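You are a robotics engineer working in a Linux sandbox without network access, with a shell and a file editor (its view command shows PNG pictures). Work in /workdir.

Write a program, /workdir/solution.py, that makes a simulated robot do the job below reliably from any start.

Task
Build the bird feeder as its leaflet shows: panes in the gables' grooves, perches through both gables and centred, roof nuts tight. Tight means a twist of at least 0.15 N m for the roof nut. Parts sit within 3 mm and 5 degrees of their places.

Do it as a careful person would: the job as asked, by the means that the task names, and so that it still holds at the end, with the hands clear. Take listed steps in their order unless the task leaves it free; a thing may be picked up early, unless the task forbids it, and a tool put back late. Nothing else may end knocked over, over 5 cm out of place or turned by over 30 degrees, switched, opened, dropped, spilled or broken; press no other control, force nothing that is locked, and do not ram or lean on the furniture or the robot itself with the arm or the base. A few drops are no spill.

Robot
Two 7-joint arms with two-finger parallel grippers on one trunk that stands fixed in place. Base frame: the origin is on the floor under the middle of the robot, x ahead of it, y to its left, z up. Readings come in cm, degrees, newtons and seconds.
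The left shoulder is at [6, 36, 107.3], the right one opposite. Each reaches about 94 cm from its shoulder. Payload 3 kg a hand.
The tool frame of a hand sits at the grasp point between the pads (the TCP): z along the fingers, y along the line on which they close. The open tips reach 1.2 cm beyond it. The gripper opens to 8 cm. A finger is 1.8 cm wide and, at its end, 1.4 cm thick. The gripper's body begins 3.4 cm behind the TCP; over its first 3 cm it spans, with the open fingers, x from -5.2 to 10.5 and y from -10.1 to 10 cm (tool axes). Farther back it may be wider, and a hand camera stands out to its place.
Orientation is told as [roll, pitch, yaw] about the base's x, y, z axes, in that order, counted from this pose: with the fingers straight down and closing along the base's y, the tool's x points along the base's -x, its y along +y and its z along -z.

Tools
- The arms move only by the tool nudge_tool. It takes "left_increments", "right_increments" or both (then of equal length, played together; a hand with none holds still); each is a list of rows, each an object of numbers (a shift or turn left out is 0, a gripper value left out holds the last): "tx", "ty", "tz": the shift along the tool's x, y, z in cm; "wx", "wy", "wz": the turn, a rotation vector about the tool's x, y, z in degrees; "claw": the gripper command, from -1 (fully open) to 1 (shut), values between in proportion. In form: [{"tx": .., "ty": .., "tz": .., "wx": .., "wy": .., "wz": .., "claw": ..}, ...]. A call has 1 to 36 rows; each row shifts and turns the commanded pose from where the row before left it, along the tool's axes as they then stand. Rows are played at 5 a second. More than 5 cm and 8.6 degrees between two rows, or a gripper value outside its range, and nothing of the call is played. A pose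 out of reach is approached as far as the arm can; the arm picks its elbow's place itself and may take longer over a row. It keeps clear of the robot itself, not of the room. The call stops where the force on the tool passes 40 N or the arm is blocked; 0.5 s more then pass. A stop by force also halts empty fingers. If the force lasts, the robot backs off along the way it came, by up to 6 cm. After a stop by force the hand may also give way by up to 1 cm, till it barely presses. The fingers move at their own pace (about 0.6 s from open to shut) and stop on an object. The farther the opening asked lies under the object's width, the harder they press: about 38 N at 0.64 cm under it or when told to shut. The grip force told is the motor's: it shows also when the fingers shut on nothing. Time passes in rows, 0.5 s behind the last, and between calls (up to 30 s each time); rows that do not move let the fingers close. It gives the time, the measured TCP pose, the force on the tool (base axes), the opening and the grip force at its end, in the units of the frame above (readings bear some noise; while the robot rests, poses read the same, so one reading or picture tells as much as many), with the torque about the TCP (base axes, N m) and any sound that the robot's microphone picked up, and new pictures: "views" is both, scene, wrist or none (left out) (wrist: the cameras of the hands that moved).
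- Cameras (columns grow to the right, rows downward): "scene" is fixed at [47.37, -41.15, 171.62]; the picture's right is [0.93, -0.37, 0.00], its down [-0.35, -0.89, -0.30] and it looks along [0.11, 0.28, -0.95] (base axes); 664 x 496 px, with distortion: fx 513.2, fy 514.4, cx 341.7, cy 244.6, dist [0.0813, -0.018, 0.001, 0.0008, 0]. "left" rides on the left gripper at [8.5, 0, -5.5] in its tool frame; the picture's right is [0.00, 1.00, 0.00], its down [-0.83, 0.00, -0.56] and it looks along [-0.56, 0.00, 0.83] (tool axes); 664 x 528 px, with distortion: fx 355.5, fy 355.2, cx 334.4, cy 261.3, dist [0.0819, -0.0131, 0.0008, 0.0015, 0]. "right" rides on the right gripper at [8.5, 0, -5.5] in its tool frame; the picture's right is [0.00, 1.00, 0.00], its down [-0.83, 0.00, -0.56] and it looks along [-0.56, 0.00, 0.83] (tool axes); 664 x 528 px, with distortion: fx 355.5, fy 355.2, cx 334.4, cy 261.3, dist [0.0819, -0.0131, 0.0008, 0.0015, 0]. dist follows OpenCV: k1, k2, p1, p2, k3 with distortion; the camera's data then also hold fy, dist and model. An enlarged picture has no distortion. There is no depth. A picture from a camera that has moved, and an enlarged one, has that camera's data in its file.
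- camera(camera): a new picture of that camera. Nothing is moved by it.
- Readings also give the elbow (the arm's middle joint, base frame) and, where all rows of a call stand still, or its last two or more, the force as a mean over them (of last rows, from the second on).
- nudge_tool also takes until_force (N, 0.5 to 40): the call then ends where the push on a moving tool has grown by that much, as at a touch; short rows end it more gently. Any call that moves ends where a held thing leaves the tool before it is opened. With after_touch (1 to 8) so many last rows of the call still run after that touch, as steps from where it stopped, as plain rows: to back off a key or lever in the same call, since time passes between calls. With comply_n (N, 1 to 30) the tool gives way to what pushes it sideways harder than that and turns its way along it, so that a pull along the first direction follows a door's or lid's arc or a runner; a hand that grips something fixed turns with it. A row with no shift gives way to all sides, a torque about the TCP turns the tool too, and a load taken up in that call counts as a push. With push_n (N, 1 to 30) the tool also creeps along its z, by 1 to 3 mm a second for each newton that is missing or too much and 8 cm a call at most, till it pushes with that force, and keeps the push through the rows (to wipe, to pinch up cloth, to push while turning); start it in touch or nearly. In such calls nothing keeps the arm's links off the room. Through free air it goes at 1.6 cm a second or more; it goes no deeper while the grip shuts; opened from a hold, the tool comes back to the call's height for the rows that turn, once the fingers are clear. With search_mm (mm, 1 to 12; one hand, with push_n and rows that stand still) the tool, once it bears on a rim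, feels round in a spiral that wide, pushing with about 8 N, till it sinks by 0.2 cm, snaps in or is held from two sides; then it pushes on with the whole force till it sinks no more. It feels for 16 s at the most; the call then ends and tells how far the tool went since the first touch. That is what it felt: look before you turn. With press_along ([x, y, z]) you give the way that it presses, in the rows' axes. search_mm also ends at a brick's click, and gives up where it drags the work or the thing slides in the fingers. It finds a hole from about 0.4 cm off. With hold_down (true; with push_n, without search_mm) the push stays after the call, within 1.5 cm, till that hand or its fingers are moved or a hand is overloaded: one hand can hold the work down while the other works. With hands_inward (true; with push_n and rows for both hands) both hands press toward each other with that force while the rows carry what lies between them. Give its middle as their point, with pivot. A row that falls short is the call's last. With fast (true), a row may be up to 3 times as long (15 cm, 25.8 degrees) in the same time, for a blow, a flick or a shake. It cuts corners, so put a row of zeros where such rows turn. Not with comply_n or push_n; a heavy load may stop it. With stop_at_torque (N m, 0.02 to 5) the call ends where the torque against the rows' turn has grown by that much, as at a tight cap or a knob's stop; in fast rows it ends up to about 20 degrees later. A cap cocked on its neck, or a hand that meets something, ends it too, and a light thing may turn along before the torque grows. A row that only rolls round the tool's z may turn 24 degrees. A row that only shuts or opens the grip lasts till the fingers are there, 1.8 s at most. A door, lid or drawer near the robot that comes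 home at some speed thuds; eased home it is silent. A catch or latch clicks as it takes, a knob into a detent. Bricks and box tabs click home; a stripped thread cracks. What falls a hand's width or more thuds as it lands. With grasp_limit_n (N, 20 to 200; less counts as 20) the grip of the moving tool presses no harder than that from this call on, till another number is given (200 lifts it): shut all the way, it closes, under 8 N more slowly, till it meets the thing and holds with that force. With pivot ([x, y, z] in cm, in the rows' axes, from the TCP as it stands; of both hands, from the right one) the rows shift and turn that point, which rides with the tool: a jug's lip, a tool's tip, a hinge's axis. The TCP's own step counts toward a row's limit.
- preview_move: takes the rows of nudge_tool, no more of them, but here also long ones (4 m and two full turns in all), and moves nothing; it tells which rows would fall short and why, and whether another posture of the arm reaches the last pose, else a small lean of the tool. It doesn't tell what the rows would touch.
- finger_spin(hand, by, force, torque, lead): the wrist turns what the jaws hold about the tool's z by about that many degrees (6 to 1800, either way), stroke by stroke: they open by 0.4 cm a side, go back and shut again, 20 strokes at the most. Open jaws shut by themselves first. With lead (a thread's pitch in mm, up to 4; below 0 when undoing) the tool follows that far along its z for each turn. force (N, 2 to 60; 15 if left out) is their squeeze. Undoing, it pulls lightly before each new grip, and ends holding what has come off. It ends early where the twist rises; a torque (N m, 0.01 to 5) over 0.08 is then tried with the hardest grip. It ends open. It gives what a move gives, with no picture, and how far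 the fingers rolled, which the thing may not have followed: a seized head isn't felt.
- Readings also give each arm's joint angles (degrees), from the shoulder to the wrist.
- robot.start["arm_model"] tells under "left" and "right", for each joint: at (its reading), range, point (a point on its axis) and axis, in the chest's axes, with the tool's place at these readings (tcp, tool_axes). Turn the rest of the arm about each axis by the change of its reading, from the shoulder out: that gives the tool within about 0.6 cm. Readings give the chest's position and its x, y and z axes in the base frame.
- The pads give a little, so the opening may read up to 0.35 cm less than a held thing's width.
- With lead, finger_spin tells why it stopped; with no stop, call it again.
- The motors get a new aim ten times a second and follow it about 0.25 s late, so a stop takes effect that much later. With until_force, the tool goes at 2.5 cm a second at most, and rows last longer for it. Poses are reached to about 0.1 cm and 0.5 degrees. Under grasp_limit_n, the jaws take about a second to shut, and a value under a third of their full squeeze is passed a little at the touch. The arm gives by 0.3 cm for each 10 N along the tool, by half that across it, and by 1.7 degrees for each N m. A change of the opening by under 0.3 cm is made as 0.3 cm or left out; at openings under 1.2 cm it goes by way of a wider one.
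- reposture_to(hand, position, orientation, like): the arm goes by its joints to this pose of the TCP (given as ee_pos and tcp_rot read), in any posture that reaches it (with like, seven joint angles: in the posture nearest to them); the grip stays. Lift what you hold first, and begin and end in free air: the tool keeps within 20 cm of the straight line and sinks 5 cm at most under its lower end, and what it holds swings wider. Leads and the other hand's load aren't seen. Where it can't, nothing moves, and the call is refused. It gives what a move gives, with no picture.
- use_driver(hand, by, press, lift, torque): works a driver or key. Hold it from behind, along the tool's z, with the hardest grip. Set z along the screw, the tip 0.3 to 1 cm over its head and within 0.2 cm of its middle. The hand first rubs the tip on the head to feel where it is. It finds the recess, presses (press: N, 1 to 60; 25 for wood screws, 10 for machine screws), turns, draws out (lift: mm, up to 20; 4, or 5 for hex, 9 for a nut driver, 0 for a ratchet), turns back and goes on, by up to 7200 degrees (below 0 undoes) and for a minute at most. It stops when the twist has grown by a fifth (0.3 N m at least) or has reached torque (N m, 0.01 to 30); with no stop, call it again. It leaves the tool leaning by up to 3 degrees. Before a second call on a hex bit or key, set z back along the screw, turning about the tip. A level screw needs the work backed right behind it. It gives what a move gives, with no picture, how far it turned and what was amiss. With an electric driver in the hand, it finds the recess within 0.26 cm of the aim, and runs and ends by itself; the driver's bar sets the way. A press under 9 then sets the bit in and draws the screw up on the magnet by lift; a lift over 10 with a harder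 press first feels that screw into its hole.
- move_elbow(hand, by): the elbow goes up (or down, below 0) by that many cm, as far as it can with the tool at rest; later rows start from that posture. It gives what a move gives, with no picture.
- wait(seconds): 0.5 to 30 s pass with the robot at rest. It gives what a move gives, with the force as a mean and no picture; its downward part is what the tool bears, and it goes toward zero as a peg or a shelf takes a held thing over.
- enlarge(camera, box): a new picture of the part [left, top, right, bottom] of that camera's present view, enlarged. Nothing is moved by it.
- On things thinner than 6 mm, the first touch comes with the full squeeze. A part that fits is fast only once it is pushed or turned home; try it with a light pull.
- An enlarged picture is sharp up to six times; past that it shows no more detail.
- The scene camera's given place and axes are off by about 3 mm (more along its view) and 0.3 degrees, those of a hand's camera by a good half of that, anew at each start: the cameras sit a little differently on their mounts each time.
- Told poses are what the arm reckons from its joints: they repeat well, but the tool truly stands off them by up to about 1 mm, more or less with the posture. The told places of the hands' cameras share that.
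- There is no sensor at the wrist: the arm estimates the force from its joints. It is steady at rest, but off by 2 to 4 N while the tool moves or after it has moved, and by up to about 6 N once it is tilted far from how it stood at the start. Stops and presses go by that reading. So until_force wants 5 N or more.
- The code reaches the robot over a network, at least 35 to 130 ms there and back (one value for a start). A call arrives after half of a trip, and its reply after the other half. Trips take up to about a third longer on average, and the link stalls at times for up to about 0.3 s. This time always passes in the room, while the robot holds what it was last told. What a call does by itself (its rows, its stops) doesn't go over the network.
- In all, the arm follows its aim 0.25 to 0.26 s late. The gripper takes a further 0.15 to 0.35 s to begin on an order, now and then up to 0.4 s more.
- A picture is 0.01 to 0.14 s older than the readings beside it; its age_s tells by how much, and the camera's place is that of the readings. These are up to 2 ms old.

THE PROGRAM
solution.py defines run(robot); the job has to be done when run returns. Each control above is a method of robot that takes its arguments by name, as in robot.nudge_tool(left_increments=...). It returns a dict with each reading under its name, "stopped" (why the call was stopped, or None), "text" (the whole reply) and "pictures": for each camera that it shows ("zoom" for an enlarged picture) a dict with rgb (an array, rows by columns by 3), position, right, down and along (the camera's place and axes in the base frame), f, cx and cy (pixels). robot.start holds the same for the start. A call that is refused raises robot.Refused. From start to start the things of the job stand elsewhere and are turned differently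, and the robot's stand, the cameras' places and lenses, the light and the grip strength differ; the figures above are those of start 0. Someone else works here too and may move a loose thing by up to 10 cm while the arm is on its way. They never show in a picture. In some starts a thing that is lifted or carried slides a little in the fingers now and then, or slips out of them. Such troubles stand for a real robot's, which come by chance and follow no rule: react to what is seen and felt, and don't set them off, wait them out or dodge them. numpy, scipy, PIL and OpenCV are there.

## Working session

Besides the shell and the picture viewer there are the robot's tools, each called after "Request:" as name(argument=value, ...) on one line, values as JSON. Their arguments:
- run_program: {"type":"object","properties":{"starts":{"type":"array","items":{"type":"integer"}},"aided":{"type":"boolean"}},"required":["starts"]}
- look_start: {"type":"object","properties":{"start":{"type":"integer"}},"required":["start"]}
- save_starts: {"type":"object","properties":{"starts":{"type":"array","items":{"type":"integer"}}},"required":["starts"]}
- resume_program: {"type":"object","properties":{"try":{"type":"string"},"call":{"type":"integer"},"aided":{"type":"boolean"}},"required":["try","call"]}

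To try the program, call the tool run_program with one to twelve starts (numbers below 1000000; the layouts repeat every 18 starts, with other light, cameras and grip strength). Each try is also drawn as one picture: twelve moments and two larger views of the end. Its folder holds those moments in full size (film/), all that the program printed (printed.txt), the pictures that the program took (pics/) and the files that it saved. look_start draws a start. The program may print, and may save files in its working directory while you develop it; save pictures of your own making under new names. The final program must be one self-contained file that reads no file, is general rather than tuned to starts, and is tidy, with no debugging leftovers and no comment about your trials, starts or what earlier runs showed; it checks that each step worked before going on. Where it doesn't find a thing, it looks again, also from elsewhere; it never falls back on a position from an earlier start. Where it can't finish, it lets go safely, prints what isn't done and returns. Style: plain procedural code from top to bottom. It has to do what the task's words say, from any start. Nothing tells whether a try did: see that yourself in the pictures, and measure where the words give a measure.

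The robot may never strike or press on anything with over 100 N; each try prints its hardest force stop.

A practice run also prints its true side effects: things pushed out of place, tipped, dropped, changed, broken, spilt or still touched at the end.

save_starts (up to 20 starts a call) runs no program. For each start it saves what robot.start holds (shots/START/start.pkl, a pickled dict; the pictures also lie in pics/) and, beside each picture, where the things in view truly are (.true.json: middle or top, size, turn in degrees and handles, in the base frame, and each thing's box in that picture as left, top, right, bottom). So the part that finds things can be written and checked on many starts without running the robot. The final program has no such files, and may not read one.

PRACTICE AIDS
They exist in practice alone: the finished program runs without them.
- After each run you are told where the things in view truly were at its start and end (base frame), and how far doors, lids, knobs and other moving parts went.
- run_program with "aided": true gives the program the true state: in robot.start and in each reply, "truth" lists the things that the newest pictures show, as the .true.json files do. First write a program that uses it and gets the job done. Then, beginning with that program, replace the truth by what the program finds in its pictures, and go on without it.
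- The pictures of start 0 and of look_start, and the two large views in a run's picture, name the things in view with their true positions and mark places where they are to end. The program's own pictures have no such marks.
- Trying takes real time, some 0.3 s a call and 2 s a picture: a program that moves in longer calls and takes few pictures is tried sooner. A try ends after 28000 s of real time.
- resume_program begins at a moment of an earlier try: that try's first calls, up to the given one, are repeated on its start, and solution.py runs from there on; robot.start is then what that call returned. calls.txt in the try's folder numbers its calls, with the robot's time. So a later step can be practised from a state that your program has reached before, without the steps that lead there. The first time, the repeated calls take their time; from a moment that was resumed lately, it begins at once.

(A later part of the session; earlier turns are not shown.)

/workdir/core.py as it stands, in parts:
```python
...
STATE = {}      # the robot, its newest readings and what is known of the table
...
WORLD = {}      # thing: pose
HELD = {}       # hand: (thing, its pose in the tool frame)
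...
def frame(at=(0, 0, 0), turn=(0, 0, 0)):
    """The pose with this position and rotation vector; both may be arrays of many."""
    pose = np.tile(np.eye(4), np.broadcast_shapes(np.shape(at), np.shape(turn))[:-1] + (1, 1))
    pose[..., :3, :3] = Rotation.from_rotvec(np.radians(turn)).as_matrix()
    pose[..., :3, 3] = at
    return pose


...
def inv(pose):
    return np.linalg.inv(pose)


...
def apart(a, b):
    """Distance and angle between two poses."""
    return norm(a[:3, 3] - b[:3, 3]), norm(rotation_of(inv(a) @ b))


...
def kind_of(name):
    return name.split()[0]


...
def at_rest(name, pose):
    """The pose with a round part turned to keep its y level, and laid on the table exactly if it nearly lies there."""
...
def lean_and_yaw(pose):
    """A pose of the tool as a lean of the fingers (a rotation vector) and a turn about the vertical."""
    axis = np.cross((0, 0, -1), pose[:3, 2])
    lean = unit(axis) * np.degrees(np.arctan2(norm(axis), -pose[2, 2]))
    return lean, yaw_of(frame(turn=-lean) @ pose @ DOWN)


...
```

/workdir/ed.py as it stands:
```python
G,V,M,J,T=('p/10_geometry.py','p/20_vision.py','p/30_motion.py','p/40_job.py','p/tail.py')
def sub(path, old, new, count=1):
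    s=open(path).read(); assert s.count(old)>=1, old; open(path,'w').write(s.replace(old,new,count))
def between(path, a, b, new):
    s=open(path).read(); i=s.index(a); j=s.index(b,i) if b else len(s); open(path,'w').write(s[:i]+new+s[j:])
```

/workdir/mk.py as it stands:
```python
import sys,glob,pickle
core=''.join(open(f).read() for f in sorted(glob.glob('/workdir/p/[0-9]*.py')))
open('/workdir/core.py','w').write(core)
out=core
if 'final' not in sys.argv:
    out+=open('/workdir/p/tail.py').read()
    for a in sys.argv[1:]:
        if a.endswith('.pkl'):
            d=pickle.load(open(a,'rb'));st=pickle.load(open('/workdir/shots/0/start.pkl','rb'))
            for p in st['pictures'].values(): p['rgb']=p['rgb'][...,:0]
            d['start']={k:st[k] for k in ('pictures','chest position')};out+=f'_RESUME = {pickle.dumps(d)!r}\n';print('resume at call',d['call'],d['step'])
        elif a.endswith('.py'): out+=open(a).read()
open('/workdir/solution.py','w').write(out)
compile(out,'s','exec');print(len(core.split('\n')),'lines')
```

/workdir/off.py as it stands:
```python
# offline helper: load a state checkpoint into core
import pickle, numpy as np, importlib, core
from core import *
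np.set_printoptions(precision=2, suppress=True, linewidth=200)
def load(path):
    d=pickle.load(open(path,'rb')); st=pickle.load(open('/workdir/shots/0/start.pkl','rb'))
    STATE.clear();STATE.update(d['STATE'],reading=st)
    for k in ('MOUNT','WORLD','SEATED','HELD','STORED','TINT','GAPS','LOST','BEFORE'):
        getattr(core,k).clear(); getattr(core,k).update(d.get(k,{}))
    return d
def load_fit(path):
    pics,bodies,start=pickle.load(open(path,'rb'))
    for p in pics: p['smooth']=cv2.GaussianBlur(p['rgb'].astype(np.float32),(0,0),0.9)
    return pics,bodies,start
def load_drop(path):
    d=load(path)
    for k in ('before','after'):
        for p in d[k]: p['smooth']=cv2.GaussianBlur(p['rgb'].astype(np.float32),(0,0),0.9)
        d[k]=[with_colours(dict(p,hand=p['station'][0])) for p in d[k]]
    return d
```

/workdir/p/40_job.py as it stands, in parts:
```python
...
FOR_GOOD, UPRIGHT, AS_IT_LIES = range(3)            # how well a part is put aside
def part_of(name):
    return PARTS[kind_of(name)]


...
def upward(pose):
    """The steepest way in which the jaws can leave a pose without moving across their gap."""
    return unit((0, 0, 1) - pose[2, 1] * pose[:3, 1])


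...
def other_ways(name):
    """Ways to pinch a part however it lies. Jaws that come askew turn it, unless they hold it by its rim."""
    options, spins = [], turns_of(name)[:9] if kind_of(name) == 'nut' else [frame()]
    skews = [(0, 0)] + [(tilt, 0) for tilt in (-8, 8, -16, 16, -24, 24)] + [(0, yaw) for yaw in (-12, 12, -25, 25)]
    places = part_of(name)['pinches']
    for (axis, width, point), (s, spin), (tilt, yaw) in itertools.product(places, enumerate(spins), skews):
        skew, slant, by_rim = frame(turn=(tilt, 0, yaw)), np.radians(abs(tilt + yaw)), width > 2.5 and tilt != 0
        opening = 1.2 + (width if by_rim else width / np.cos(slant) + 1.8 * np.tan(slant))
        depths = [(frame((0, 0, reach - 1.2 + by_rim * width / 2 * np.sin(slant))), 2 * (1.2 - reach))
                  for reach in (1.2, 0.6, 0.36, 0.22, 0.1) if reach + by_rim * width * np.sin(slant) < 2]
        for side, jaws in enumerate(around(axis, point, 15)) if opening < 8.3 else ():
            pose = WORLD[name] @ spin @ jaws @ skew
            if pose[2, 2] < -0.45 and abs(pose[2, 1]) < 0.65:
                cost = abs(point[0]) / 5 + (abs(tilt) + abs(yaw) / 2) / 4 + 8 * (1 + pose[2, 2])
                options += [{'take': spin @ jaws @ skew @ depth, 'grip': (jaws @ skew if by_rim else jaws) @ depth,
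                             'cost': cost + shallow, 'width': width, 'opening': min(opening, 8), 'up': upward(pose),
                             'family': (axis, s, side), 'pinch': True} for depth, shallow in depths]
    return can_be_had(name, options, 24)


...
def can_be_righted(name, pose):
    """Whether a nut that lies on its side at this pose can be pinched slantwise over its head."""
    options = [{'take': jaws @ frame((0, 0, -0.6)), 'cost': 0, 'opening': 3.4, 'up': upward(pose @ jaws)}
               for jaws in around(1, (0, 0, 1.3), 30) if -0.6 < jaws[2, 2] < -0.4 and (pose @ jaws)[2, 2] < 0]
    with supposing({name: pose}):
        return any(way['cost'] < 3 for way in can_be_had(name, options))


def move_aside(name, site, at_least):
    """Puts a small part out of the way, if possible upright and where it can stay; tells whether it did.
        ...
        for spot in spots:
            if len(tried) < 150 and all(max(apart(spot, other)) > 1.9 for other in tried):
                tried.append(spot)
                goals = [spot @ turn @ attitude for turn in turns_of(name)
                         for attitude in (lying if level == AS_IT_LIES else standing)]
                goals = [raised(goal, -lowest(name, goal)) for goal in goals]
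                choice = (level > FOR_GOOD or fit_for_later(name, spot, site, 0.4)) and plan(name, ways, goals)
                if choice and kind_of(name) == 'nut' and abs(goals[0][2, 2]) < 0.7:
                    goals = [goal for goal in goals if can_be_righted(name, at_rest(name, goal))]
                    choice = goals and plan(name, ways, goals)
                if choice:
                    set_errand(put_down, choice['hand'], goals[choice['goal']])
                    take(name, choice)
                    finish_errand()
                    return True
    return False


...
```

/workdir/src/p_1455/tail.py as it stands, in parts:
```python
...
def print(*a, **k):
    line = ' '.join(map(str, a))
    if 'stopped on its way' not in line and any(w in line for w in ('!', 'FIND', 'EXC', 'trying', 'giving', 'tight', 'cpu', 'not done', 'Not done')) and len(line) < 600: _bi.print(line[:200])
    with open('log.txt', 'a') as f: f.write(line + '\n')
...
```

```bash
cd /workdir && grep -E "take nut|other ways" runs/060_start162/log.txt | tail -8 | cut -c1-200; ls runs/060_start162/find*; python mk.py >/dev/null; cat > t44.py <<'EOF'
from off import *
import time, core
load('runs/058_start162/state_slip728.pkl'); HELD.clear()
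WORLD.update(pickle.load(open(f'runs/060_start162/find811_nut2.pkl','rb'))[2])
name='nut 2'; print(WORLD[name], inv(WORLD['floor'])@WORLD[name])
print('can be righted', can_be_righted(name, WORLD[name]))
ways=other_ways(name)
for w in ways: print(w['hand'], round(w['cost'],1), w['grip'][:3,3], w['grip'][:3,2], w['grip'][:3,1], lean_and_yaw(WORLD[name]@w['take']))
EOF
python t44.py
```

```text
[2522s c942]   other ways nut 2 19 5.2s
[2522s c942] take nut 2 right cost 2.0 grip [0.58 0.   1.46] lean/yaw [13. -1.  0.] 86.0 stretch/q7 [  43.6 -110.6]
[2609s c966]   other ways nut 2 16 7.9s
[2609s c966] take nut 2 right cost 2.0 grip [0.58 0.   1.46] lean/yaw [15. -5.  0.] 71.0 stretch/q7 [  45.9 -108.9]
[2702s c993]   other ways nut 2 19 5.0s
[2702s c993] take nut 2 right cost 2.1 grip [0.58 0.   1.46] lean/yaw [15. -3.  0.] 79.0 stretch/q7 [  44.2 -116.3]
[2792s c1019]   other ways nut 2 19 6.0s
[2792s c1019] take nut 2 right cost 2.1 grip [0.58 0.   1.46] lean/yaw [16. -3.  0.] 80.0 stretch/q7 [  44.1 -117.2]
runs/060_start162/find1019_nut2.pkl
runs/060_start162/find741_nut2.pkl
runs/060_start162/find751_floor.pkl
runs/060_start162/find759_nut2.pkl
runs/060_start162/find786_nut2.pkl
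runs/060_start162/find811_nut2.pkl
runs/060_start162/find836_nut2.pkl
runs/060_start162/find863_nut2.pkl
runs/060_start162/find890_nut2.pkl
runs/060_start162/find917_nut2.pkl
runs/060_start162/find942_nut2.pkl
runs/060_start162/find966_nut2.pkl
runs/060_start162/find993_nut2.pkl
[[ -0.1    0.98   0.17  54.01]
 [ -0.5   -0.2    0.84 -20.84]
 [  0.86   0.     0.51  74.58]
 [  0.     0.     0.     1.  ]] [[  0.02   1.    -0.03  -2.07]
 [ -0.51   0.04   0.86 -13.62]
 [  0.86  -0.     0.51   0.58]
 [  0.     0.     0.     1.  ]]
can be righted True
right 2.1 [0.58 0.   1.46] [-0.97  0.   -0.26] [ 0. -1. -0.] (array([15.53, -3.1 ,  0.  ]), np.float64(78.69868266326064))
right 3.1 [0.6 0.  1.3] [-1.  0. -0.] [0. 1. 0.] (array([30.24, -6.04,  0.  ]), np.float64(-101.30131733673939))
right 3.4 [0.  0.  1.3] [-0.87  0.   -0.5 ] [ 0. -1. -0.] (array([ 0.82, -0.16,  0.  ]), np.float64(78.69868266326063))
right 3.8 [0.6 0.  1.3] [-1.  0. -0.] [ 0. -1. -0.] (array([30.24, -6.04,  0.  ]), np.float64(78.69868266326063))
right 4.2 [0.58 0.   1.14] [-0.97  0.    0.26] [0. 1. 0.] (array([44.94, -8.98,  0.  ]), np.float64(-101.30131733673939))
right 4.6 [0.81 0.   1.52] [-0.97  0.   -0.26] [ 0. -1. -0.] (array([17.42,  8.21,  0.  ]), np.float64(85.44276857046478))
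right 5.5 [-0.81  0.    1.52] [ 0.97  0.   -0.26] [0. 1. 0.] (array([ 12.93, -14.28,   0.  ]), np.float64(71.95459675605647))
right 6.0 [-1.1  0.   1.3] [1. 0. 0.] [0. 1. 0.] (array([ 27.31, -18.3 ,   0.  ]), np.float64(75.378380463329))
right 6.0 [-1.1  0.   1.3] [1. 0. 0.] [-0. -1.  0.] (array([ 27.31, -18.3 ,   0.  ]), np.float64(-104.62161953667102))
right 6.0 [1.1 0.  1.3] [-1.  0. -0.] [0. 1. 0.] (array([32.24,  6.4 ,  0.  ]), np.float64(-97.98101513680774))
right 6.7 [-0.52  0.    1.6 ] [ 0.87  0.   -0.5 ] [0. 1. 0.] (array([-1.14, -9.31, -0.  ]), np.float64(68.6597094129175))
right 7.7 [0.52 0.   1.6 ] [-0.87  0.   -0.5 ] [ 0. -1. -0.] (array([2.34, 1.03, 0.  ]), np.float64(88.57547548865351))
right 7.8 [1.06 0.   1.02] [-0.97  0.    0.26] [0. 1. 0.] (array([48.15, 12.33,  0.  ]), np.float64(-86.28061517438437))
right 7.8 [-1.06  0.    1.02] [0.97 0.   0.26] [-0. -1.  0.] (array([ 39.71, -29.89,   0.  ]), np.float64(-116.32201949909438))
right 7.8 [1.1 0.  1.3] [-1.  0. -0.] [ 0. -1. -0.] (array([32.24,  6.4 ,  0.  ]), np.float64(82.01898486319227))
right 9.2 [1.06 0.   1.58] [-0.97  0.   -0.26] [ 0. -1. -0.] (array([18.93, 11.53,  0.  ]), np.float64(90.79034690408854))
left 10.2 [-1.1  0.   1.3] [1. 0. 0.] [-0. -1.  0.] (array([ 27.31, -18.3 ,   0.  ]), np.float64(-104.62161953667102))
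right 11.0 [-0.73  0.    1.72] [ 0.87  0.   -0.5 ] [0. 1. 0.] (array([  0.74, -11.74,   0.  ]), np.float64(59.257565762937254))
right 12.5 [-1.06  0.    1.58] [ 0.97  0.   -0.26] [0. 1. 0.] (array([ 13.04, -17.92,   0.  ]), np.float64(66.60701842243272))
```

```bash
cd /workdir && cat > e.py <<'EOF'
from ed import *
sub(J, """    places = part_of(name)['pinches']
""", """    places, reaches = part_of(name)['pinches'], [1.2] * (kind_of(name) != 'nut') + [0.6, 0.36, 0.22, 0.1]
""")
sub(J, "for reach in (1.2, 0.6, 0.36, 0.22, 0.1) if reach", "for reach in reaches if reach")
sub(J, """                    goals = [goal for goal in goals if can_be_righted(name, at_rest(name, goal))]
""", """                    goals = [goal for goal in goals if apart(goal, pose)[1] > 25 and can_be_righted(name, goal)]
""")
sub(J, """    options = [{'take': jaws @ frame((0, 0, -0.6)), 'cost': 0, 'opening': 3.4, 'up': upward(pose @ jaws)}
""", """    pose = at_rest(name, pose)
    options = [{'take': jaws @ frame((0, 0, -0.6)), 'cost': 0, 'opening': 3.4, 'up': upward(pose @ jaws)}
""")
EOF
python e.py && python mk.py && cat > t44.py <<'EOF'
from off import *
import time, core
def stub_take(name, choice):
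    print('  take', choice['hand'], choice['grip'][:3,3], choice['grip'][:3,2], 'goal', STATE['errand'][2][:3,3], STATE['errand'][2][:3,2], 'hand at end', lean_and_yaw(choice['end']))
core.take=stub_take; core.finish_errand=lambda: None
def go(state, f, name):
    load(state); HELD.clear(); WORLD.update(pickle.load(open(f,'rb'))[2]); print(f, WORLD[name][:3,3], WORLD[name][:3,2])
    for k in range(3):
        t=time.time(); r=move_aside(name, WORLD['floor'], AS_IT_LIES); print('  ',r, round(time.time()-t))
        if not r: break
        WORLD[name]=at_rest(name,STATE['errand'][2])
        if WORLD[name][2,2]>0.9: break
go('runs/058_start162/state_slip728.pkl','runs/060_start162/find759_nut2.pkl','nut 2')
go('runs/058_start151/state_slip605.pkl','runs/058_start151/find696_nut1.pkl','nut 1')
EOF
timeout 200 python t44.py
```

```text
2247 lines
runs/060_start162/find759_nut2.pkl [ 54.77 -20.4   74.61] [0.45 0.74 0.51]
  take right [0.58 0.   1.46] [-0.97  0.   -0.26] goal [ 55.14 -22.81  74.62] [-0.15  0.85  0.51] hand at end (array([15.23,  2.68,  0.  ]), np.float64(100.0))
   True 29
  take right [-0.78  0.    2.08] [ 0.71  0.   -0.71] goal [ 55.   -22.    74.19] [0.13 0.22 0.97] hand at end (array([ 25.98, -15.  ,   0.  ]), np.float64(59.99999999999999))
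   True 5
runs/058_start151/find696_nut1.pkl [ 62.32 -26.96  75.08] [-0.5   0.87 -0.  ]
  take right [0.52 0.   1.  ] [-0.87  0.    0.5 ] goal [ 65.95 -32.    75.08] [-1.  0. -0.] hand at end (array([ 0.  , 29.91,  0.  ]), np.float64(179.99999999999812))
   True 30
  take right [0.85 0.   1.79] [-0.87  0.   -0.5 ] goal [ 65.   -30.    74.19] [-0.2   0.17  0.97] hand at end (array([28.93, 34.47,  0.  ]), np.float64(-40.00000000000002))
   True 3
```

```bash
cd /workdir && printf "_COUNT=4\nTRIES=6\n" > xr.py && python mk.py runs/058_start162/state_slip728.pkl xr.py
```

```text
resume at call 728 nut 2
2247 lines
```

Request:
resume_program(try="058_start162", call=728)

```text
start 162: the program ran to its end; ended at 2456 s after 281 calls; force stops 0; side effects: none; picture: runs/061_start162/film.png
truly, at the start (base frame, cm): feeder floor middle [70.9, -15.2, 82.3], turned -81.0 degrees; gable middle [71.0, 6.6, 80.6], turned -10.0 degrees; seed fence middle [52.5, 9.7, 76.2], turned -100.0 degrees; window pane middle [61.1, 8.2, 78.1], turned -100.0 degrees; perch middle [54.4, -39.7, 75.6], turned -90.0 degrees; gable middle [76.9, 5.6, 80.6], turned -10.0 degrees; seed fence middle [56.7, 9.0, 76.2], turned -100.0 degrees; window pane middle [65.6, 7.5, 78.1], turned -100.0 degrees; perch middle [58.6, -39.7, 75.6], turned -90.0 degrees; seed ramp middle [64.4, -38.2, 75.0], turned -80.0 degrees; roof middle [76.4, -40.2, 76.6], turned -91.0 degrees; hanger bar middle [60.9, -18.6, 76.0], turned -85.0 degrees; roof nut middle [51.1, -21.2, 74.9], turned 27.0 degrees; roof nut middle [56.5, -25.8, 74.9], turned 74.0 degrees; board rack middle [64.7, 7.6, 75.5], turned -100.0 degrees; dowel rest middle [56.5, -39.7, 74.8], turned -90.0 degrees
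truly, at the end (base frame, cm): feeder floor middle [58.9, -8.3, 82.3], turned -38.0 degrees; gable middle [64.2, -12.5, 80.8], turned -38.0 degrees; seed fence middle [61.8, -4.7, 76.4], turned 141.0 degrees; window pane middle [57.2, -10.3, 81.9], turned 142.0 degrees; perch middle [62.9, -3.3, 77.7], turned -39.0 degrees; gable middle [53.6, -4.1, 80.8], turned 142.0 degrees; seed fence middle [56.1, -11.9, 76.4], turned 142.0 degrees; window pane middle [60.6, -6.2, 81.9], turned 142.0 degrees; perch middle [54.9, -13.3, 77.7], turned -39.0 degrees; seed ramp middle [58.9, -8.3, 77.0], turned -39.0 degrees; roof middle [58.9, -8.2, 86.1], turned -38.0 degrees; hanger bar middle [58.9, -8.3, 90.8], turned -38.0 degrees; roof nut middle [62.3, -11.0, 90.5], turned -32.0 degrees; roof nut middle [55.4, -5.6, 90.5], turned 7.0 degrees; apricot jam jar middle [58.5, -58.0, 77.3], turned -86.0 degrees; strawberry jam jar middle [58.5, -66.7, 77.3], turned -96.0 degrees
[1797s c741] FIND nut 2 [ 64.12 -28.1 ] -> (array([ 54.82, -20.42]), -121)
[1840s c745] ! dragged True nut 2 [0. 0. 0.]
the nut had to be drawn out first; trying again
[1851s c751] FIND floor [59.56 -7.16] -> (array([59.28, -8.08]), -14)
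[1883s c759] FIND nut 2 [ 54.82 -20.42] -> (array([ 54.81, -20.41]), -121)
the nut does not stand where it was put; trying again
[1978s c786] FIND nut 2 [ 55.14 -22.81] -> (array([ 55.29, -22.94]), -82)
the nut does not stand where it was put; trying again
[2072s c811] FIND nut 2 [ 55. -22.] -> (array([ 55.11, -22.04]), -167)
[2335s c963]   tight .------.----D8 44.7
[2386s c987]   tight .--D15 44.7
Not done []
cpu 331 end [2456s c1009]
```

```bash
cd /workdir && cp -r p src/p_1625 && python mk.py final && awk 'length>120{print FILENAME": "FNR}' solution.py; python -m pyflakes solution.py 2>&1 | head; grep -n -i -E "open\(|pickle|debug|todo|truth" solution.py | head
```

```text
2247 lines
python3.13: No module named pyflakes
```

Request:
run_program(starts=[163,164,165,166,167,168,169,170,171,172,173,174])

```text
start 163: the program ran to its end; ended at 1788 s after 866 calls; force stops 0; side effects: none; picture: runs/062_start163/film.png
truly, at the start (base frame, cm): feeder floor middle [68.6, -11.9, 82.3], turned 175.0 degrees; gable middle [72.0, 7.4, 80.6], turned -13.0 degrees; seed fence middle [53.7, 11.6, 76.2], turned -103.0 degrees; window pane middle [62.2, 9.7, 78.1], turned -103.0 degrees; perch middle [54.4, -39.1, 75.6], turned -92.0 degrees; gable middle [77.8, 6.1, 80.6], turned -13.0 degrees; seed fence middle [57.8, 10.7, 76.2], turned -103.0 degrees; window pane middle [66.7, 8.6, 78.1], turned -103.0 degrees; perch middle [58.6, -39.3, 75.6], turned -92.0 degrees; seed ramp middle [63.9, -35.1, 75.0], turned -90.0 degrees; roof middle [75.4, -36.7, 76.6], turned -87.0 degrees; hanger bar middle [53.7, -11.2, 76.0], turned -109.0 degrees; roof nut middle [76.7, -21.2, 74.9], turned 7.0 degrees; roof nut middle [49.9, -39.2,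 74.9], turned -13.0 degrees; dowel rest middle [56.5, -39.2, 74.8], turned -92.0 degrees; board rack middle [65.8, 8.8, 75.5], turned -103.0 degrees
truly, at the end (base frame, cm): feeder floor middle [58.1, -14.2, 82.3], turned 155.0 degrees; gable middle [64.2, -17.0, 80.8], turned -25.0 degrees; seed fence middle [56.1, -18.4, 76.4], turned 155.0 degrees; window pane middle [57.0, -16.5, 81.9], turned 155.0 degrees; perch middle [55.3, -19.9, 77.7], turned 155.0 degrees; gable middle [51.9, -11.3, 80.8], turned 155.0 degrees; seed fence middle [60.0, -10.0, 76.4], turned 155.0 degrees; window pane middle [59.2, -11.8, 81.9], turned 155.0 degrees; perch middle [60.8, -8.4, 77.7], turned -25.0 degrees; seed ramp middle [58.1, -14.2, 77.0], turned -25.0 degrees; roof middle [58.1, -14.1, 86.1], turned -25.0 degrees; hanger bar middle [58.1, -14.2, 90.8], turned -25.0 degrees; roof nut middle [62.0, -16.1, 90.5], turned -91.0 degrees; roof nut middle [54.1, -12.3, 90.5], turned -14.0 degrees; apricot jam jar middle [58.5, -58.0, 77.3], turned -86.0 degrees; strawberry jam jar middle [58.5, -66.7, 77.3], turned -96.0 degrees
The feeder is built.

start 164: the program ran to its end; ended at 2091 s after 925 calls; force stops 0; side effects: none; picture: runs/062_start164/film.png
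truly, at the start (base frame, cm): feeder floor middle [73.6, -9.1, 82.3], turned -98.0 degrees; gable middle [74.3, 10.6, 80.6], turned -14.0 degrees; seed fence middle [56.1, 15.1, 76.2], turned -104.0 degrees; window pane middle [64.6, 13.0, 78.1], turned -104.0 degrees; perch middle [52.8, -33.7, 75.6], turned -78.0 degrees; gable middle [80.1, 9.1, 80.6], turned -14.0 degrees; seed fence middle [60.2, 14.1, 76.2], turned -104.0 degrees; window pane middle [69.0, 11.9, 78.1], turned -104.0 degrees; perch middle [56.9, -32.8, 75.6], turned -78.0 degrees; seed ramp middle [63.4, -29.8, 75.0], turned 94.0 degrees; roof middle [76.2, -35.4, 76.6], turned -86.0 degrees; hanger bar middle [56.4, -14.4, 76.0], turned -20.0 degrees; roof nut middle [58.2, -4.0, 74.9], turned 22.0 degrees; roof nut middle [50.5, -3.4, 74.9], turned 54.0 degrees; board rack middle [68.1, 12.1, 75.5], turned -104.0 degrees; dowel rest middle [54.8, -33.2, 74.8], turned -78.0 degrees
truly, at the end (base frame, cm): feeder floor middle [58.1, -10.6, 82.3], turned 154.0 degrees; gable middle [64.3, -13.5, 80.8], turned -26.0 degrees; seed fence middle [56.2, -14.7, 76.4], turned 154.0 degrees; window pane middle [57.0, -12.9, 81.9], turned 154.0 degrees; perch middle [60.8, -4.8, 77.7], turned -26.0 degrees; gable middle [52.0, -7.6, 80.8], turned 154.0 degrees; seed fence middle [60.1, -6.4, 76.4], turned 154.0 degrees; window pane middle [59.3, -8.3, 81.9], turned 154.0 degrees; perch middle [55.5, -16.5, 77.7], turned -26.0 degrees; seed ramp middle [58.2, -10.6, 77.0], turned 154.0 degrees; roof middle [58.1, -10.6, 86.1], turned -26.0 degrees; hanger bar middle [58.1, -10.6, 90.8], turned -26.0 degrees; roof nut middle [54.2, -8.7, 90.5], turned -30.0 degrees; roof nut middle [62.1, -12.5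, 90.5], turned 71.0 degrees; apricot jam jar middle [58.5, -53.0, 77.3], turned -86.0 degrees; strawberry jam jar middle [58.5, -61.7, 77.3], turned -96.0 degrees
the nut is not where it was; trying again
the right hand was stopped on its way; trying again
the right hand was stopped on its way; trying again
the bar is not in the hand; trying again
The feeder is built.

start 165: the program ran to its end; ended at 1899 s after 840 calls; force stops 0; side effects: none; picture: runs/062_start165/film.png
truly, at the start (base frame, cm): feeder floor middle [69.8, -17.2, 82.3], turned -102.0 degrees; gable middle [71.5, 5.9, 80.6], turned 7.0 degrees; seed fence middle [53.0, 3.5, 76.2], turned -83.0 degrees; window pane middle [61.6, 4.6, 78.1], turned -83.0 degrees; perch middle [53.1, -37.1, 75.6], turned -97.0 degrees; gable middle [77.5, 6.6, 80.6], turned 7.0 degrees; seed fence middle [57.1, 4.0, 76.2], turned -83.0 degrees; window pane middle [66.2, 5.2, 78.1], turned -83.0 degrees; perch middle [57.3, -37.6, 75.6], turned -97.0 degrees; seed ramp middle [63.1, -35.4, 75.0], turned -85.0 degrees; roof middle [75.7, -39.5, 76.6], turned -94.0 degrees; hanger bar middle [55.4, -18.5, 76.0], turned -149.0 degrees; roof nut middle [82.1, -15.8, 74.9], turned 50.0 degrees; roof nut middle [57.1, -10.0, 74.9], turned -70.0 degrees; dowel rest middle [55.2, -37.3, 74.8], turned -97.0 degrees; board rack middle [65.2, 5.1, 75.5], turned -83.0 degrees
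truly, at the end (base frame, cm): feeder floor middle [58.4, -13.5, 82.3], turned 151.0 degrees; gable middle [64.4, -16.8, 80.8], turned -29.0 degrees; seed fence middle [56.2, -17.5, 76.4], turned 151.0 degrees; window pane middle [57.2, -15.8, 81.9], turned 151.0 degrees; perch middle [61.7, -7.9, 77.7], turned -29.0 degrees; gable middle [52.5, -10.2, 80.8], turned 151.0 degrees; seed fence middle [60.7, -9.5, 76.4], turned 151.0 degrees; window pane middle [59.7, -11.3, 81.9], turned 151.0 degrees; perch middle [55.3, -19.1, 77.7], turned 151.0 degrees; seed ramp middle [58.5, -13.5, 77.0], turned -29.0 degrees; roof middle [58.5, -13.5, 86.1], turned -29.0 degrees; hanger bar middle [58.4, -13.5, 90.8], turned 151.0 degrees; roof nut middle [54.6, -11.3, 90.5], turned 57.0 degrees; roof nut middle [62.3, -15.6, 90.5], turned -165.0 degrees; apricot jam jar middle [58.5, -58.0, 77.3], turned -86.0 degrees; strawberry jam jar middle [58.5, -66.7, 77.3], turned -96.0 degrees
the ramp is not where it was; trying again
the perch is 2 mm and 0 degrees off its place; trying again
The feeder is built.

start 166: the program ran to its end; ended at 1798 s after 833 calls; force stops 0; side effects: none; picture: runs/062_start166/film.png
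truly, at the start (base frame, cm): feeder floor middle [77.3, -13.2, 82.3], turned -140.0 degrees; gable middle [78.5, 7.2, 80.6], turned -4.0 degrees; seed fence middle [59.8, 8.4, 76.2], turned -94.0 degrees; window pane middle [68.5, 7.9, 78.1], turned -94.0 degrees; perch middle [57.6, -33.7, 75.6], turned -91.0 degrees; gable middle [84.5, 6.9, 80.6], turned -4.0 degrees; seed fence middle [64.0, 8.1, 76.2], turned -94.0 degrees; window pane middle [73.1, 7.6, 78.1], turned -94.0 degrees; perch middle [61.8, -33.9, 75.6], turned -91.0 degrees; seed ramp middle [67.7, -34.2, 75.0], turned -90.0 degrees; roof middle [80.9, -37.7, 76.6], turned -89.0 degrees; hanger bar middle [56.9, -13.4, 76.0], turned -88.0 degrees; roof nut middle [61.6, -7.7, 74.9], turned 1.0 degrees; roof nut middle [61.5, -14.9, 74.9], turned -47.0 degrees; dowel rest middle [59.7, -33.8, 74.8], turned -91.0 degrees; board rack middle [72.2, 7.6, 75.5], turned -94.0 degrees
truly, at the end (base frame, cm): feeder floor middle [63.5, -8.6, 82.3], turned 141.0 degrees; gable middle [68.8, -12.9, 80.8], turned -40.0 degrees; seed fence middle [60.6, -12.2, 76.4], turned 141.0 degrees; window pane middle [61.9, -10.6, 81.9], turned 141.0 degrees; perch middle [59.5, -13.5, 77.7], turned 141.0 degrees; gable middle [58.3, -4.3, 80.8], turned 140.0 degrees; seed fence middle [66.4, -5.1, 76.4], turned 141.0 degrees; window pane middle [65.2, -6.6, 81.9], turned 141.0 degrees; perch middle [67.6, -3.7, 77.7], turned -39.0 degrees; seed ramp middle [63.5, -8.6, 77.0], turned -40.0 degrees; roof middle [63.6, -8.6, 86.1], turned -39.0 degrees; hanger bar middle [63.5, -8.6, 90.8], turned 141.0 degrees; roof nut middle [60.1, -5.8, 90.5], turned 44.0 degrees; roof nut middle [66.9, -11.4, 90.5], turned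 79.0 degrees; apricot jam jar middle [63.5, -58.0, 77.3], turned -86.0 degrees; strawberry jam jar middle [63.5, -66.7, 77.3], turned -96.0 degrees
The feeder is built.

start 167: the program ran to its end; ended at 1797 s after 823 calls; force stops 0; side effects: none; picture: runs/062_start167/film.png
truly, at the start (base frame, cm): feeder floor middle [66.8, -11.3, 82.3], turned 61.0 degrees; gable middle [75.7, 10.5, 80.6], turned -5.0 degrees; seed fence middle [57.0, 12.2, 76.2], turned -95.0 degrees; window pane middle [65.7, 11.4, 78.1], turned -95.0 degrees; perch middle [53.8, -33.0, 75.6], turned -90.0 degrees; gable middle [81.6, 9.9, 80.6], turned -5.0 degrees; seed fence middle [61.2, 11.8, 76.2], turned -95.0 degrees; window pane middle [70.3, 10.9, 78.1], turned -95.0 degrees; perch middle [58.0, -33.0, 75.6], turned -90.0 degrees; seed ramp middle [62.6, -36.1, 75.0], turned -91.0 degrees; roof middle [75.4, -34.7, 76.6], turned -86.0 degrees; hanger bar middle [51.1, -13.7, 76.0], turned -85.0 degrees; roof nut middle [49.5, -29.1, 74.9], turned -10.0 degrees; roof nut middle [80.2, -12.0, 74.9], turned -81.0 degrees; dowel rest middle [55.9, -33.0, 74.8], turned -90.0 degrees; apricot jam jar middle [58.5, -53.0, 77.3], turned -86.0 degrees
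truly, at the end (base frame, cm): feeder floor middle [63.2, -7.9, 82.3], turned -29.0 degrees; gable middle [69.1, -11.2, 80.8], turned -29.0 degrees; seed fence middle [61.0, -11.9, 76.4], turned 151.0 degrees; window pane middle [61.9, -10.2, 81.9], turned 151.0 degrees; perch middle [60.0, -13.5, 77.7], turned 150.0 degrees; gable middle [57.3, -4.6, 80.8], turned 151.0 degrees; seed fence middle [65.4, -3.8, 76.4], turned 151.0 degrees; window pane middle [64.5, -5.6, 81.9], turned 151.0 degrees; perch middle [66.4, -2.3, 77.7], turned -30.0 degrees; seed ramp middle [63.2, -7.9, 77.0], turned -29.0 degrees; roof middle [63.2, -7.9, 86.1], turned -29.0 degrees; hanger bar middle [63.2, -7.9, 90.8], turned -29.0 degrees; roof nut middle [59.4, -5.7, 90.5], turned -33.0 degrees; roof nut middle [67.1, -10.0, 90.5], turned -43.0 degrees; apricot jam jar middle [58.5, -53.0, 77.3], turned -86.0 degrees; strawberry jam jar middle [58.5, -61.7, 77.3], turned -96.0 degrees
the gable is not where it was; trying again
The feeder is built.

start 168: the program ran to its end; ended at 1913 s after 894 calls; force stops 0; side effects: none; picture: runs/062_start168/film.png
truly, at the start (base frame, cm): feeder floor middle [72.7, -13.3, 82.3], turned -89.0 degrees; gable middle [73.1, 7.1, 80.6], turned -11.0 degrees; seed fence middle [54.7, 10.5, 76.2], turned -101.0 degrees; window pane middle [63.2, 8.9, 78.1], turned -101.0 degrees; perch middle [51.1, -35.7, 75.6], turned -88.0 degrees; gable middle [79.0, 6.0, 80.6], turned -11.0 degrees; seed fence middle [58.8, 9.8, 76.2], turned -101.0 degrees; window pane middle [67.8, 8.1, 78.1], turned -101.0 degrees; perch middle [55.3, -35.6, 75.6], turned -88.0 degrees; seed ramp middle [62.9, -40.4, 75.0], turned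 -85.0 degrees; roof middle [75.4, -41.7, 76.6], turned -87.0 degrees; hanger bar middle [53.0, -16.7, 76.0], turned -107.0 degrees; roof nut middle [82.7, -14.9, 74.9], turned 91.0 degrees; roof nut middle [71.7, -26.0, 74.9], turned 24.0 degrees; dowel rest middle [53.2, -35.6, 74.8], turned -88.0 degrees; board rack middle [66.8, 8.3, 75.5], turned -101.0 degrees
truly, at the end (base frame, cm): feeder floor middle [58.2, -14.4, 82.3], turned -22.0 degrees; gable middle [64.4, -17.0, 80.8], turned -22.0 degrees; seed fence middle [59.9, -10.1, 76.4], turned 158.0 degrees; window pane middle [57.2, -16.8, 81.9], turned 158.0 degrees; perch middle [60.6, -8.5, 77.7], turned -23.0 degrees; gable middle [51.9, -11.8, 80.8], turned 158.0 degrees; seed fence middle [56.4, -18.6, 76.4], turned 157.0 degrees; window pane middle [59.1, -11.9, 81.9], turned 158.0 degrees; perch middle [55.8, -20.4, 77.7], turned 158.0 degrees; seed ramp middle [58.2, -14.3, 77.0], turned -23.0 degrees; roof middle [58.2, -14.3, 86.1], turned -22.0 degrees; hanger bar middle [58.2, -14.4, 90.8], turned -22.0 degrees; roof nut middle [62.2, -16.0, 90.5], turned 27.0 degrees; roof nut middle [54.1, -12.7, 90.5], turned 46.0 degrees; apricot jam jar middle [58.5, -58.0, 77.3], turned -86.0 degrees; strawberry jam jar middle [58.5, -66.7, 77.3], turned -96.0 degrees
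the nut is not in the hand; trying again
the perch is 6 mm and 1 degrees off its place; trying again
The feeder is built.

start 169: the program ran to its end; ended at 1768 s after 815 calls; force stops 0; side effects: none; picture: runs/062_start169/film.png
truly, at the start (base frame, cm): feeder floor middle [70.8, -14.4, 82.3], turned -29.0 degrees; gable middle [74.7, 5.3, 80.6], turned -3.0 degrees; seed fence middle [56.1, 6.3, 76.2], turned -93.0 degrees; window pane middle [64.8, 5.8, 78.1], turned -93.0 degrees; perch middle [53.9, -37.8, 75.6], turned -90.0 degrees; gable middle [80.7, 5.0, 80.6], turned -3.0 degrees; seed fence middle [60.3, 6.1, 76.2], turned -93.0 degrees; window pane middle [69.3, 5.6, 78.1], turned -93.0 degrees; perch middle [58.1, -37.8, 75.6], turned -90.0 degrees; seed ramp middle [63.8, -35.6, 75.0], turned -91.0 degrees; roof middle [76.8, -39.2, 76.6], turned -91.0 degrees; hanger bar middle [53.8, -19.3, 76.0], turned -108.0 degrees; roof nut middle [64.7, 16.1, 74.9], turned -31.0 degrees; roof nut middle [49.6, -34.8, 74.9], turned -21.0 degrees; board rack middle [68.4, 5.6, 75.5], turned -93.0 degrees; dowel rest middle [56.0, -37.8, 74.8], turned -90.0 degrees
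truly, at the end (base frame, cm): feeder floor middle [58.6, -12.5, 82.3], turned -38.0 degrees; gable middle [63.9, -16.7, 80.8], turned -39.0 degrees; seed fence middle [55.8, -16.1, 76.4], turned 142.0 degrees; window pane middle [57.0, -14.5, 81.9], turned 142.0 degrees; perch middle [62.7, -7.5, 77.7], turned -39.0 degrees; gable middle [53.3, -8.3, 80.8], turned 142.0 degrees; seed fence middle [61.4, -8.9, 76.4], turned 142.0 degrees; window pane middle [60.2, -10.5, 81.9], turned 142.0 degrees; perch middle [54.6, -17.5, 77.7], turned -39.0 degrees; seed ramp middle [58.6, -12.5, 77.0], turned -38.0 degrees; roof middle [58.6, -12.5, 86.1], turned -38.0 degrees; hanger bar middle [58.6, -12.5, 90.8], turned -38.0 degrees; roof nut middle [62.1, -15.2, 90.5], turned -142.0 degrees; roof nut middle [55.1, -9.8, 90.5], turned -56.0 degrees; apricot jam jar middle [58.5, -58.0, 77.3], turned -86.0 degrees; strawberry jam jar middle [58.5, -66.7, 77.3], turned -96.0 degrees
The feeder is built.

start 170: the program ran to its end; ended at 1909 s after 885 calls; force stops 0; side effects: none; picture: runs/062_start170/film.png
truly, at the start (base frame, cm): feeder floor middle [72.9, -8.3, 82.3], turned 91.0 degrees; gable middle [73.5, 10.9, 80.6], turned 1.0 degrees; seed fence middle [54.8, 10.4, 76.2], turned -89.0 degrees; window pane middle [63.5, 10.7, 78.1], turned -89.0 degrees; perch middle [51.9, -40.4, 75.6], turned -93.0 degrees; gable middle [79.5, 11.1, 80.6], turned 1.0 degrees; seed fence middle [59.0, 10.5, 76.2], turned -89.0 degrees; window pane middle [68.1, 10.8, 78.1], turned -89.0 degrees; perch middle [56.1, -40.6, 75.6], turned -93.0 degrees; seed ramp middle [64.0, -37.0, 75.0], turned -90.0 degrees; roof middle [74.9, -39.2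, 76.6], turned -89.0 degrees; hanger bar middle [55.7, -19.5, 76.0], turned 64.0 degrees; roof nut middle [62.8, -4.1, 74.9], turned -151.0 degrees; roof nut middle [78.1, -22.7, 74.9], turned 28.0 degrees; board rack middle [67.1, 10.8, 75.5], turned -89.0 degrees; dowel rest middle [54.0, -40.5, 74.8], turned -93.0 degrees
truly, at the end (base frame, cm): feeder floor middle [58.8, -12.2, 82.3], turned 136.0 degrees; gable middle [63.7, -16.9, 80.8], turned -44.0 degrees; seed fence middle [55.6, -15.6, 76.4], turned 136.0 degrees; window pane middle [57.0, -14.1, 81.9], turned 136.0 degrees; perch middle [63.3, -7.6, 77.7], turned -44.0 degrees; gable middle [53.9, -7.5, 80.8], turned 136.0 degrees; seed fence middle [61.9, -8.9, 76.4], turned 136.0 degrees; window pane middle [60.6, -10.4, 81.9], turned 136.0 degrees; perch middle [54.4, -17.0, 77.7], turned -44.0 degrees; seed ramp middle [58.7, -12.3, 77.0], turned -44.0 degrees; roof middle [58.8, -12.2, 86.1], turned -44.0 degrees; hanger bar middle [58.8, -12.3, 90.8], turned -44.0 degrees; roof nut middle [61.9, -15.3, 90.5], turned 59.0 degrees; roof nut middle [55.6, -9.2, 90.5], turned 19.0 degrees; apricot jam jar middle [58.5, -58.0, 77.3], turned -86.0 degrees; strawberry jam jar middle [58.5, -66.7, 77.3], turned -96.0 degrees
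the hand met something on its way to the ramp; trying again
the hand met something on its way to the ramp; trying again
the hand met something on its way to the ramp; trying again
the hand met something on its way to the ramp; trying again
The feeder is built.

start 171: the program ran to its end; ended at 2063 s after 939 calls; force stops 0; side effects: none; picture: runs/062_start171/film.png
truly, at the start (base frame, cm): feeder floor middle [74.4, -14.1, 82.3], turned -54.0 degrees; gable middle [74.6, 8.3, 80.6], turned 2.0 degrees; seed fence middle [56.0, 7.5, 76.2], turned -88.0 degrees; window pane middle [64.7, 7.9, 78.1], turned -88.0 degrees; perch middle [53.7, -40.9, 75.6], turned -91.0 degrees; gable middle [80.6, 8.5, 80.6], turned 2.0 degrees; seed fence middle [60.2, 7.7, 76.2], turned -88.0 degrees; window pane middle [69.2, 8.1, 78.1], turned -88.0 degrees; perch middle [57.9, -41.0, 75.6], turned -91.0 degrees; seed ramp middle [64.1, -36.8, 75.0], turned -92.0 degrees; roof middle [75.2, -38.0, 76.6], turned -90.0 degrees; hanger bar middle [55.0, -11.8, 76.0], turned 116.0 degrees; roof nut middle [61.1, -3.1, 74.9], turned 5.0 degrees; roof nut middle [55.2, -24.1, 74.9], turned -71.0 degrees; dowel rest middle [55.8, -40.9, 74.8], turned -91.0 degrees; board rack middle [68.3, 8.0, 75.5], turned -88.0 degrees
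truly, at the end (base frame, cm): feeder floor middle [58.4, -13.3, 82.3], turned -6.0 degrees; gable middle [65.1, -14.0, 80.8], turned -7.0 degrees; seed fence middle [57.9, -17.8, 76.4], turned 174.0 degrees; window pane middle [58.1, -15.8, 81.9], turned 174.0 degrees; perch middle [57.7, -19.7, 77.7], turned -6.0 degrees; gable middle [51.7, -12.6, 80.8], turned 174.0 degrees; seed fence middle [58.9, -8.7, 76.4], turned 174.0 degrees; window pane middle [58.7, -10.7, 81.9], turned 174.0 degrees; perch middle [59.1, -6.9, 77.7], turned -6.0 degrees; seed ramp middle [58.4, -13.3, 77.0], turned -7.0 degrees; roof middle [58.4, -13.2, 86.1], turned -6.0 degrees; hanger bar middle [58.5, -13.3, 90.8], turned 174.0 degrees; roof nut middle [54.0, -12.8, 90.5], turned -35.0 degrees; roof nut middle [62.8, -13.8, 90.5], turned -12.0 degrees; apricot jam jar middle [58.5, -58.0, 77.3], turned -86.0 degrees; strawberry jam jar middle [58.5, -66.7, 77.3], turned -96.0 degrees
the left hand was stopped on its way; trying again
the right hand was stopped on its way; trying again
the nut does not stand where it was put; trying again
The feeder is built.

start 172: the program ran to its end; ended at 1776 s after 823 calls; force stops 0; side effects: none; picture: runs/062_start172/film.png
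truly, at the start (base frame, cm): feeder floor middle [76.8, -9.7, 82.3], turned -82.0 degrees; gable middle [72.8, 10.7, 80.6], turned -8.0 degrees; seed fence middle [54.3, 13.4, 76.2], turned -98.0 degrees; window pane middle [62.9, 12.2, 78.1], turned -98.0 degrees; perch middle [54.8, -37.9, 75.6], turned -110.0 degrees; gable middle [78.8, 9.9, 80.6], turned -8.0 degrees; seed fence middle [58.5, 12.8, 76.2], turned -98.0 degrees; window pane middle [67.5, 11.5, 78.1], turned -98.0 degrees; perch middle [58.7, -39.3, 75.6], turned -110.0 degrees; seed ramp middle [60.4, -19.0, 75.0], turned 88.0 degrees; roof middle [74.0, -32.0, 76.6], turned -82.0 degrees; hanger bar middle [54.5, -9.5, 76.0], turned -90.0 degrees; roof nut middle [66.6, -7.0, 74.9], turned -1.0 degrees; roof nut middle [55.2, -22.4, 74.9], turned -95.0 degrees; board rack middle [66.6, 11.7, 75.5], turned -98.0 degrees; dowel rest middle [56.8, -38.6, 74.8], turned -110.0 degrees
truly, at the end (base frame, cm): feeder floor middle [58.9, -3.2, 82.3], turned -36.0 degrees; gable middle [64.4, -7.1, 80.8], turned -36.0 degrees; seed fence middle [61.6, 0.6, 76.4], turned 144.0 degrees; window pane middle [57.4, -5.2, 81.9], turned 145.0 degrees; perch middle [55.2, -8.4, 77.7], turned -36.0 degrees; gable middle [53.4, 0.8, 80.8], turned 144.0 degrees; seed fence middle [56.2, -6.9, 76.4], turned 144.0 degrees; window pane middle [60.4, -1.0, 81.9], turned 145.0 degrees; perch middle [62.6, 2.0, 77.7], turned -35.0 degrees; seed ramp middle [58.9, -3.1, 77.0], turned 144.0 degrees; roof middle [58.9, -3.2, 86.1], turned -35.0 degrees; hanger bar middle [58.9, -3.2, 90.8], turned -35.0 degrees; roof nut middle [62.4, -5.7, 90.5], turned -114.0 degrees; roof nut middle [55.3, -0.6, 90.5], turned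 -126.0 degrees; apricot jam jar middle [58.5, -53.0, 77.3], turned -86.0 degrees; strawberry jam jar middle [58.5, -61.7, 77.3], turned -96.0 degrees
The feeder is built.

start 173: the program ran to its end; ended at 1780 s after 844 calls; force stops 0; side effects: none; picture: runs/062_start173/film.png
truly, at the start (base frame, cm): feeder floor middle [79.1, -21.3, 82.3], turned -112.0 degrees; gable middle [75.8, -1.1, 80.6], turned 2.0 degrees; seed fence middle [57.1, -1.6, 76.2], turned -88.0 degrees; window pane middle [65.8, -1.4, 78.1], turned -88.0 degrees; perch middle [59.7, -43.9, 75.6], turned -96.0 degrees; gable middle [81.8, -1.0, 80.6], turned 2.0 degrees; seed fence middle [61.3, -1.5, 76.2], turned -88.0 degrees; window pane middle [70.4, -1.3, 78.1], turned -88.0 degrees; perch middle [63.8, -44.4, 75.6], turned -96.0 degrees; seed ramp middle [69.0, -43.0, 75.0], turned -90.0 degrees; roof middle [80.5, -46.0, 76.6], turned -95.0 degrees; hanger bar middle [60.7, -15.5, 76.0], turned -177.0 degrees; roof nut middle [59.7, -20.0, 74.9], turned 121.0 degrees; roof nut middle [58.9, -26.0, 74.9], turned -17.0 degrees; board rack middle [69.4, -1.3, 75.5], turned -88.0 degrees; dowel rest middle [61.7, -44.1, 74.8], turned -96.0 degrees
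truly, at the end (base frame, cm): feeder floor middle [63.3, -15.8, 82.3], turned 156.0 degrees; gable middle [69.5, -18.5, 80.8], turned -24.0 degrees; seed fence middle [65.2, -11.6, 76.4], turned 156.0 degrees; window pane middle [62.3, -18.2, 81.9], turned 156.0 degrees; perch middle [66.0, -9.9, 77.7], turned -24.0 degrees; gable middle [57.1, -13.0, 80.8], turned 156.0 degrees; seed fence middle [61.5, -20.0, 76.4], turned 156.0 degrees; window pane middle [64.4, -13.4, 81.9], turned 156.0 degrees; perch middle [60.8, -21.6, 77.7], turned -24.0 degrees; seed ramp middle [63.3, -15.9, 77.0], turned -24.0 degrees; roof middle [63.3, -15.7, 86.1], turned -23.0 degrees; hanger bar middle [63.3, -15.8, 90.8], turned 157.0 degrees; roof nut middle [67.3, -17.5, 90.5], turned -12.0 degrees; roof nut middle [59.3, -14.0, 90.5], turned -53.0 degrees; apricot jam jar middle [63.5, -63.0, 77.3], turned -86.0 degrees; dowel rest middle [61.7, -44.1, 74.8], turned -96.0 degrees
the perch is 3 mm and 0 degrees off its place; trying again
The feeder is built.

start 174: the program ran to its end; ended at 2218 s after 959 calls; force stops 0; side effects: none; picture: runs/062_start174/film.png
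truly, at the start (base frame, cm): feeder floor middle [72.2, -15.9, 82.3], turned -9.0 degrees; gable middle [73.9, 2.3, 80.6], turned -3.0 degrees; seed fence middle [55.2, 3.3, 76.2], turned -93.0 degrees; window pane middle [63.9, 2.9, 78.1], turned -93.0 degrees; perch middle [54.7, -47.6, 75.6], turned -92.0 degrees; gable middle [79.9, 2.0, 80.6], turned -3.0 degrees; seed fence middle [59.4, 3.1, 76.2], turned -93.0 degrees; window pane middle [68.5, 2.6, 78.1], turned -93.0 degrees; perch middle [58.9, -47.8, 75.6], turned -92.0 degrees; seed ramp middle [64.6, -40.5, 75.0], turned -82.0 degrees; roof middle [76.5, -44.5, 76.6], turned -91.0 degrees; hanger bar middle [58.3, -21.8, 76.0], turned -69.0 degrees; roof nut middle [73.8, -26.0, 74.9], turned 59.0 degrees; roof nut middle [56.1, -32.3, 74.9], turned 178.0 degrees; dowel rest middle [56.8, -47.7, 74.8], turned -92.0 degrees; apricot jam jar middle [58.5, -63.0, 77.3], turned -86.0 degrees
truly, at the end (base frame, cm): feeder floor middle [58.1, -14.6, 82.3], turned -18.0 degrees; gable middle [64.5, -16.7, 80.8], turned -18.0 degrees; seed fence middle [59.4, -10.2, 76.4], turned 163.0 degrees; window pane middle [57.3, -17.1, 81.9], turned 162.0 degrees; perch middle [60.1, -8.6, 77.7], turned -18.0 degrees; gable middle [51.6, -12.5, 80.8], turned 162.0 degrees; seed fence middle [56.7, -19.0, 76.4], turned 162.0 degrees; window pane middle [58.9, -12.2, 81.9], turned 162.0 degrees; perch middle [56.2, -20.7, 77.7], turned -18.0 degrees; seed ramp middle [58.1, -14.7, 77.0], turned -18.0 degrees; roof middle [58.1, -14.6, 86.1], turned -17.0 degrees; hanger bar middle [58.1, -14.6, 90.8], turned -17.0 degrees; roof nut middle [53.9, -13.3, 90.5], turned -14.0 degrees; roof nut middle [62.3,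 -15.9, 90.5], turned 3.0 degrees; apricot jam jar middle [58.5, -63.0, 77.3], turned -86.0 degrees; dowel rest middle [56.8, -47.7, 74.8], turned -92.0 degrees
the right hand was stopped on its way; trying again
the nut does not stand where it was put; trying again
the nut does not stand where it was put; trying again
the nut is not where it was; trying again
the nut does not stand where it was put; trying again
the perch is 2 mm and 0 degrees off its place; trying again
The feeder is built.
```

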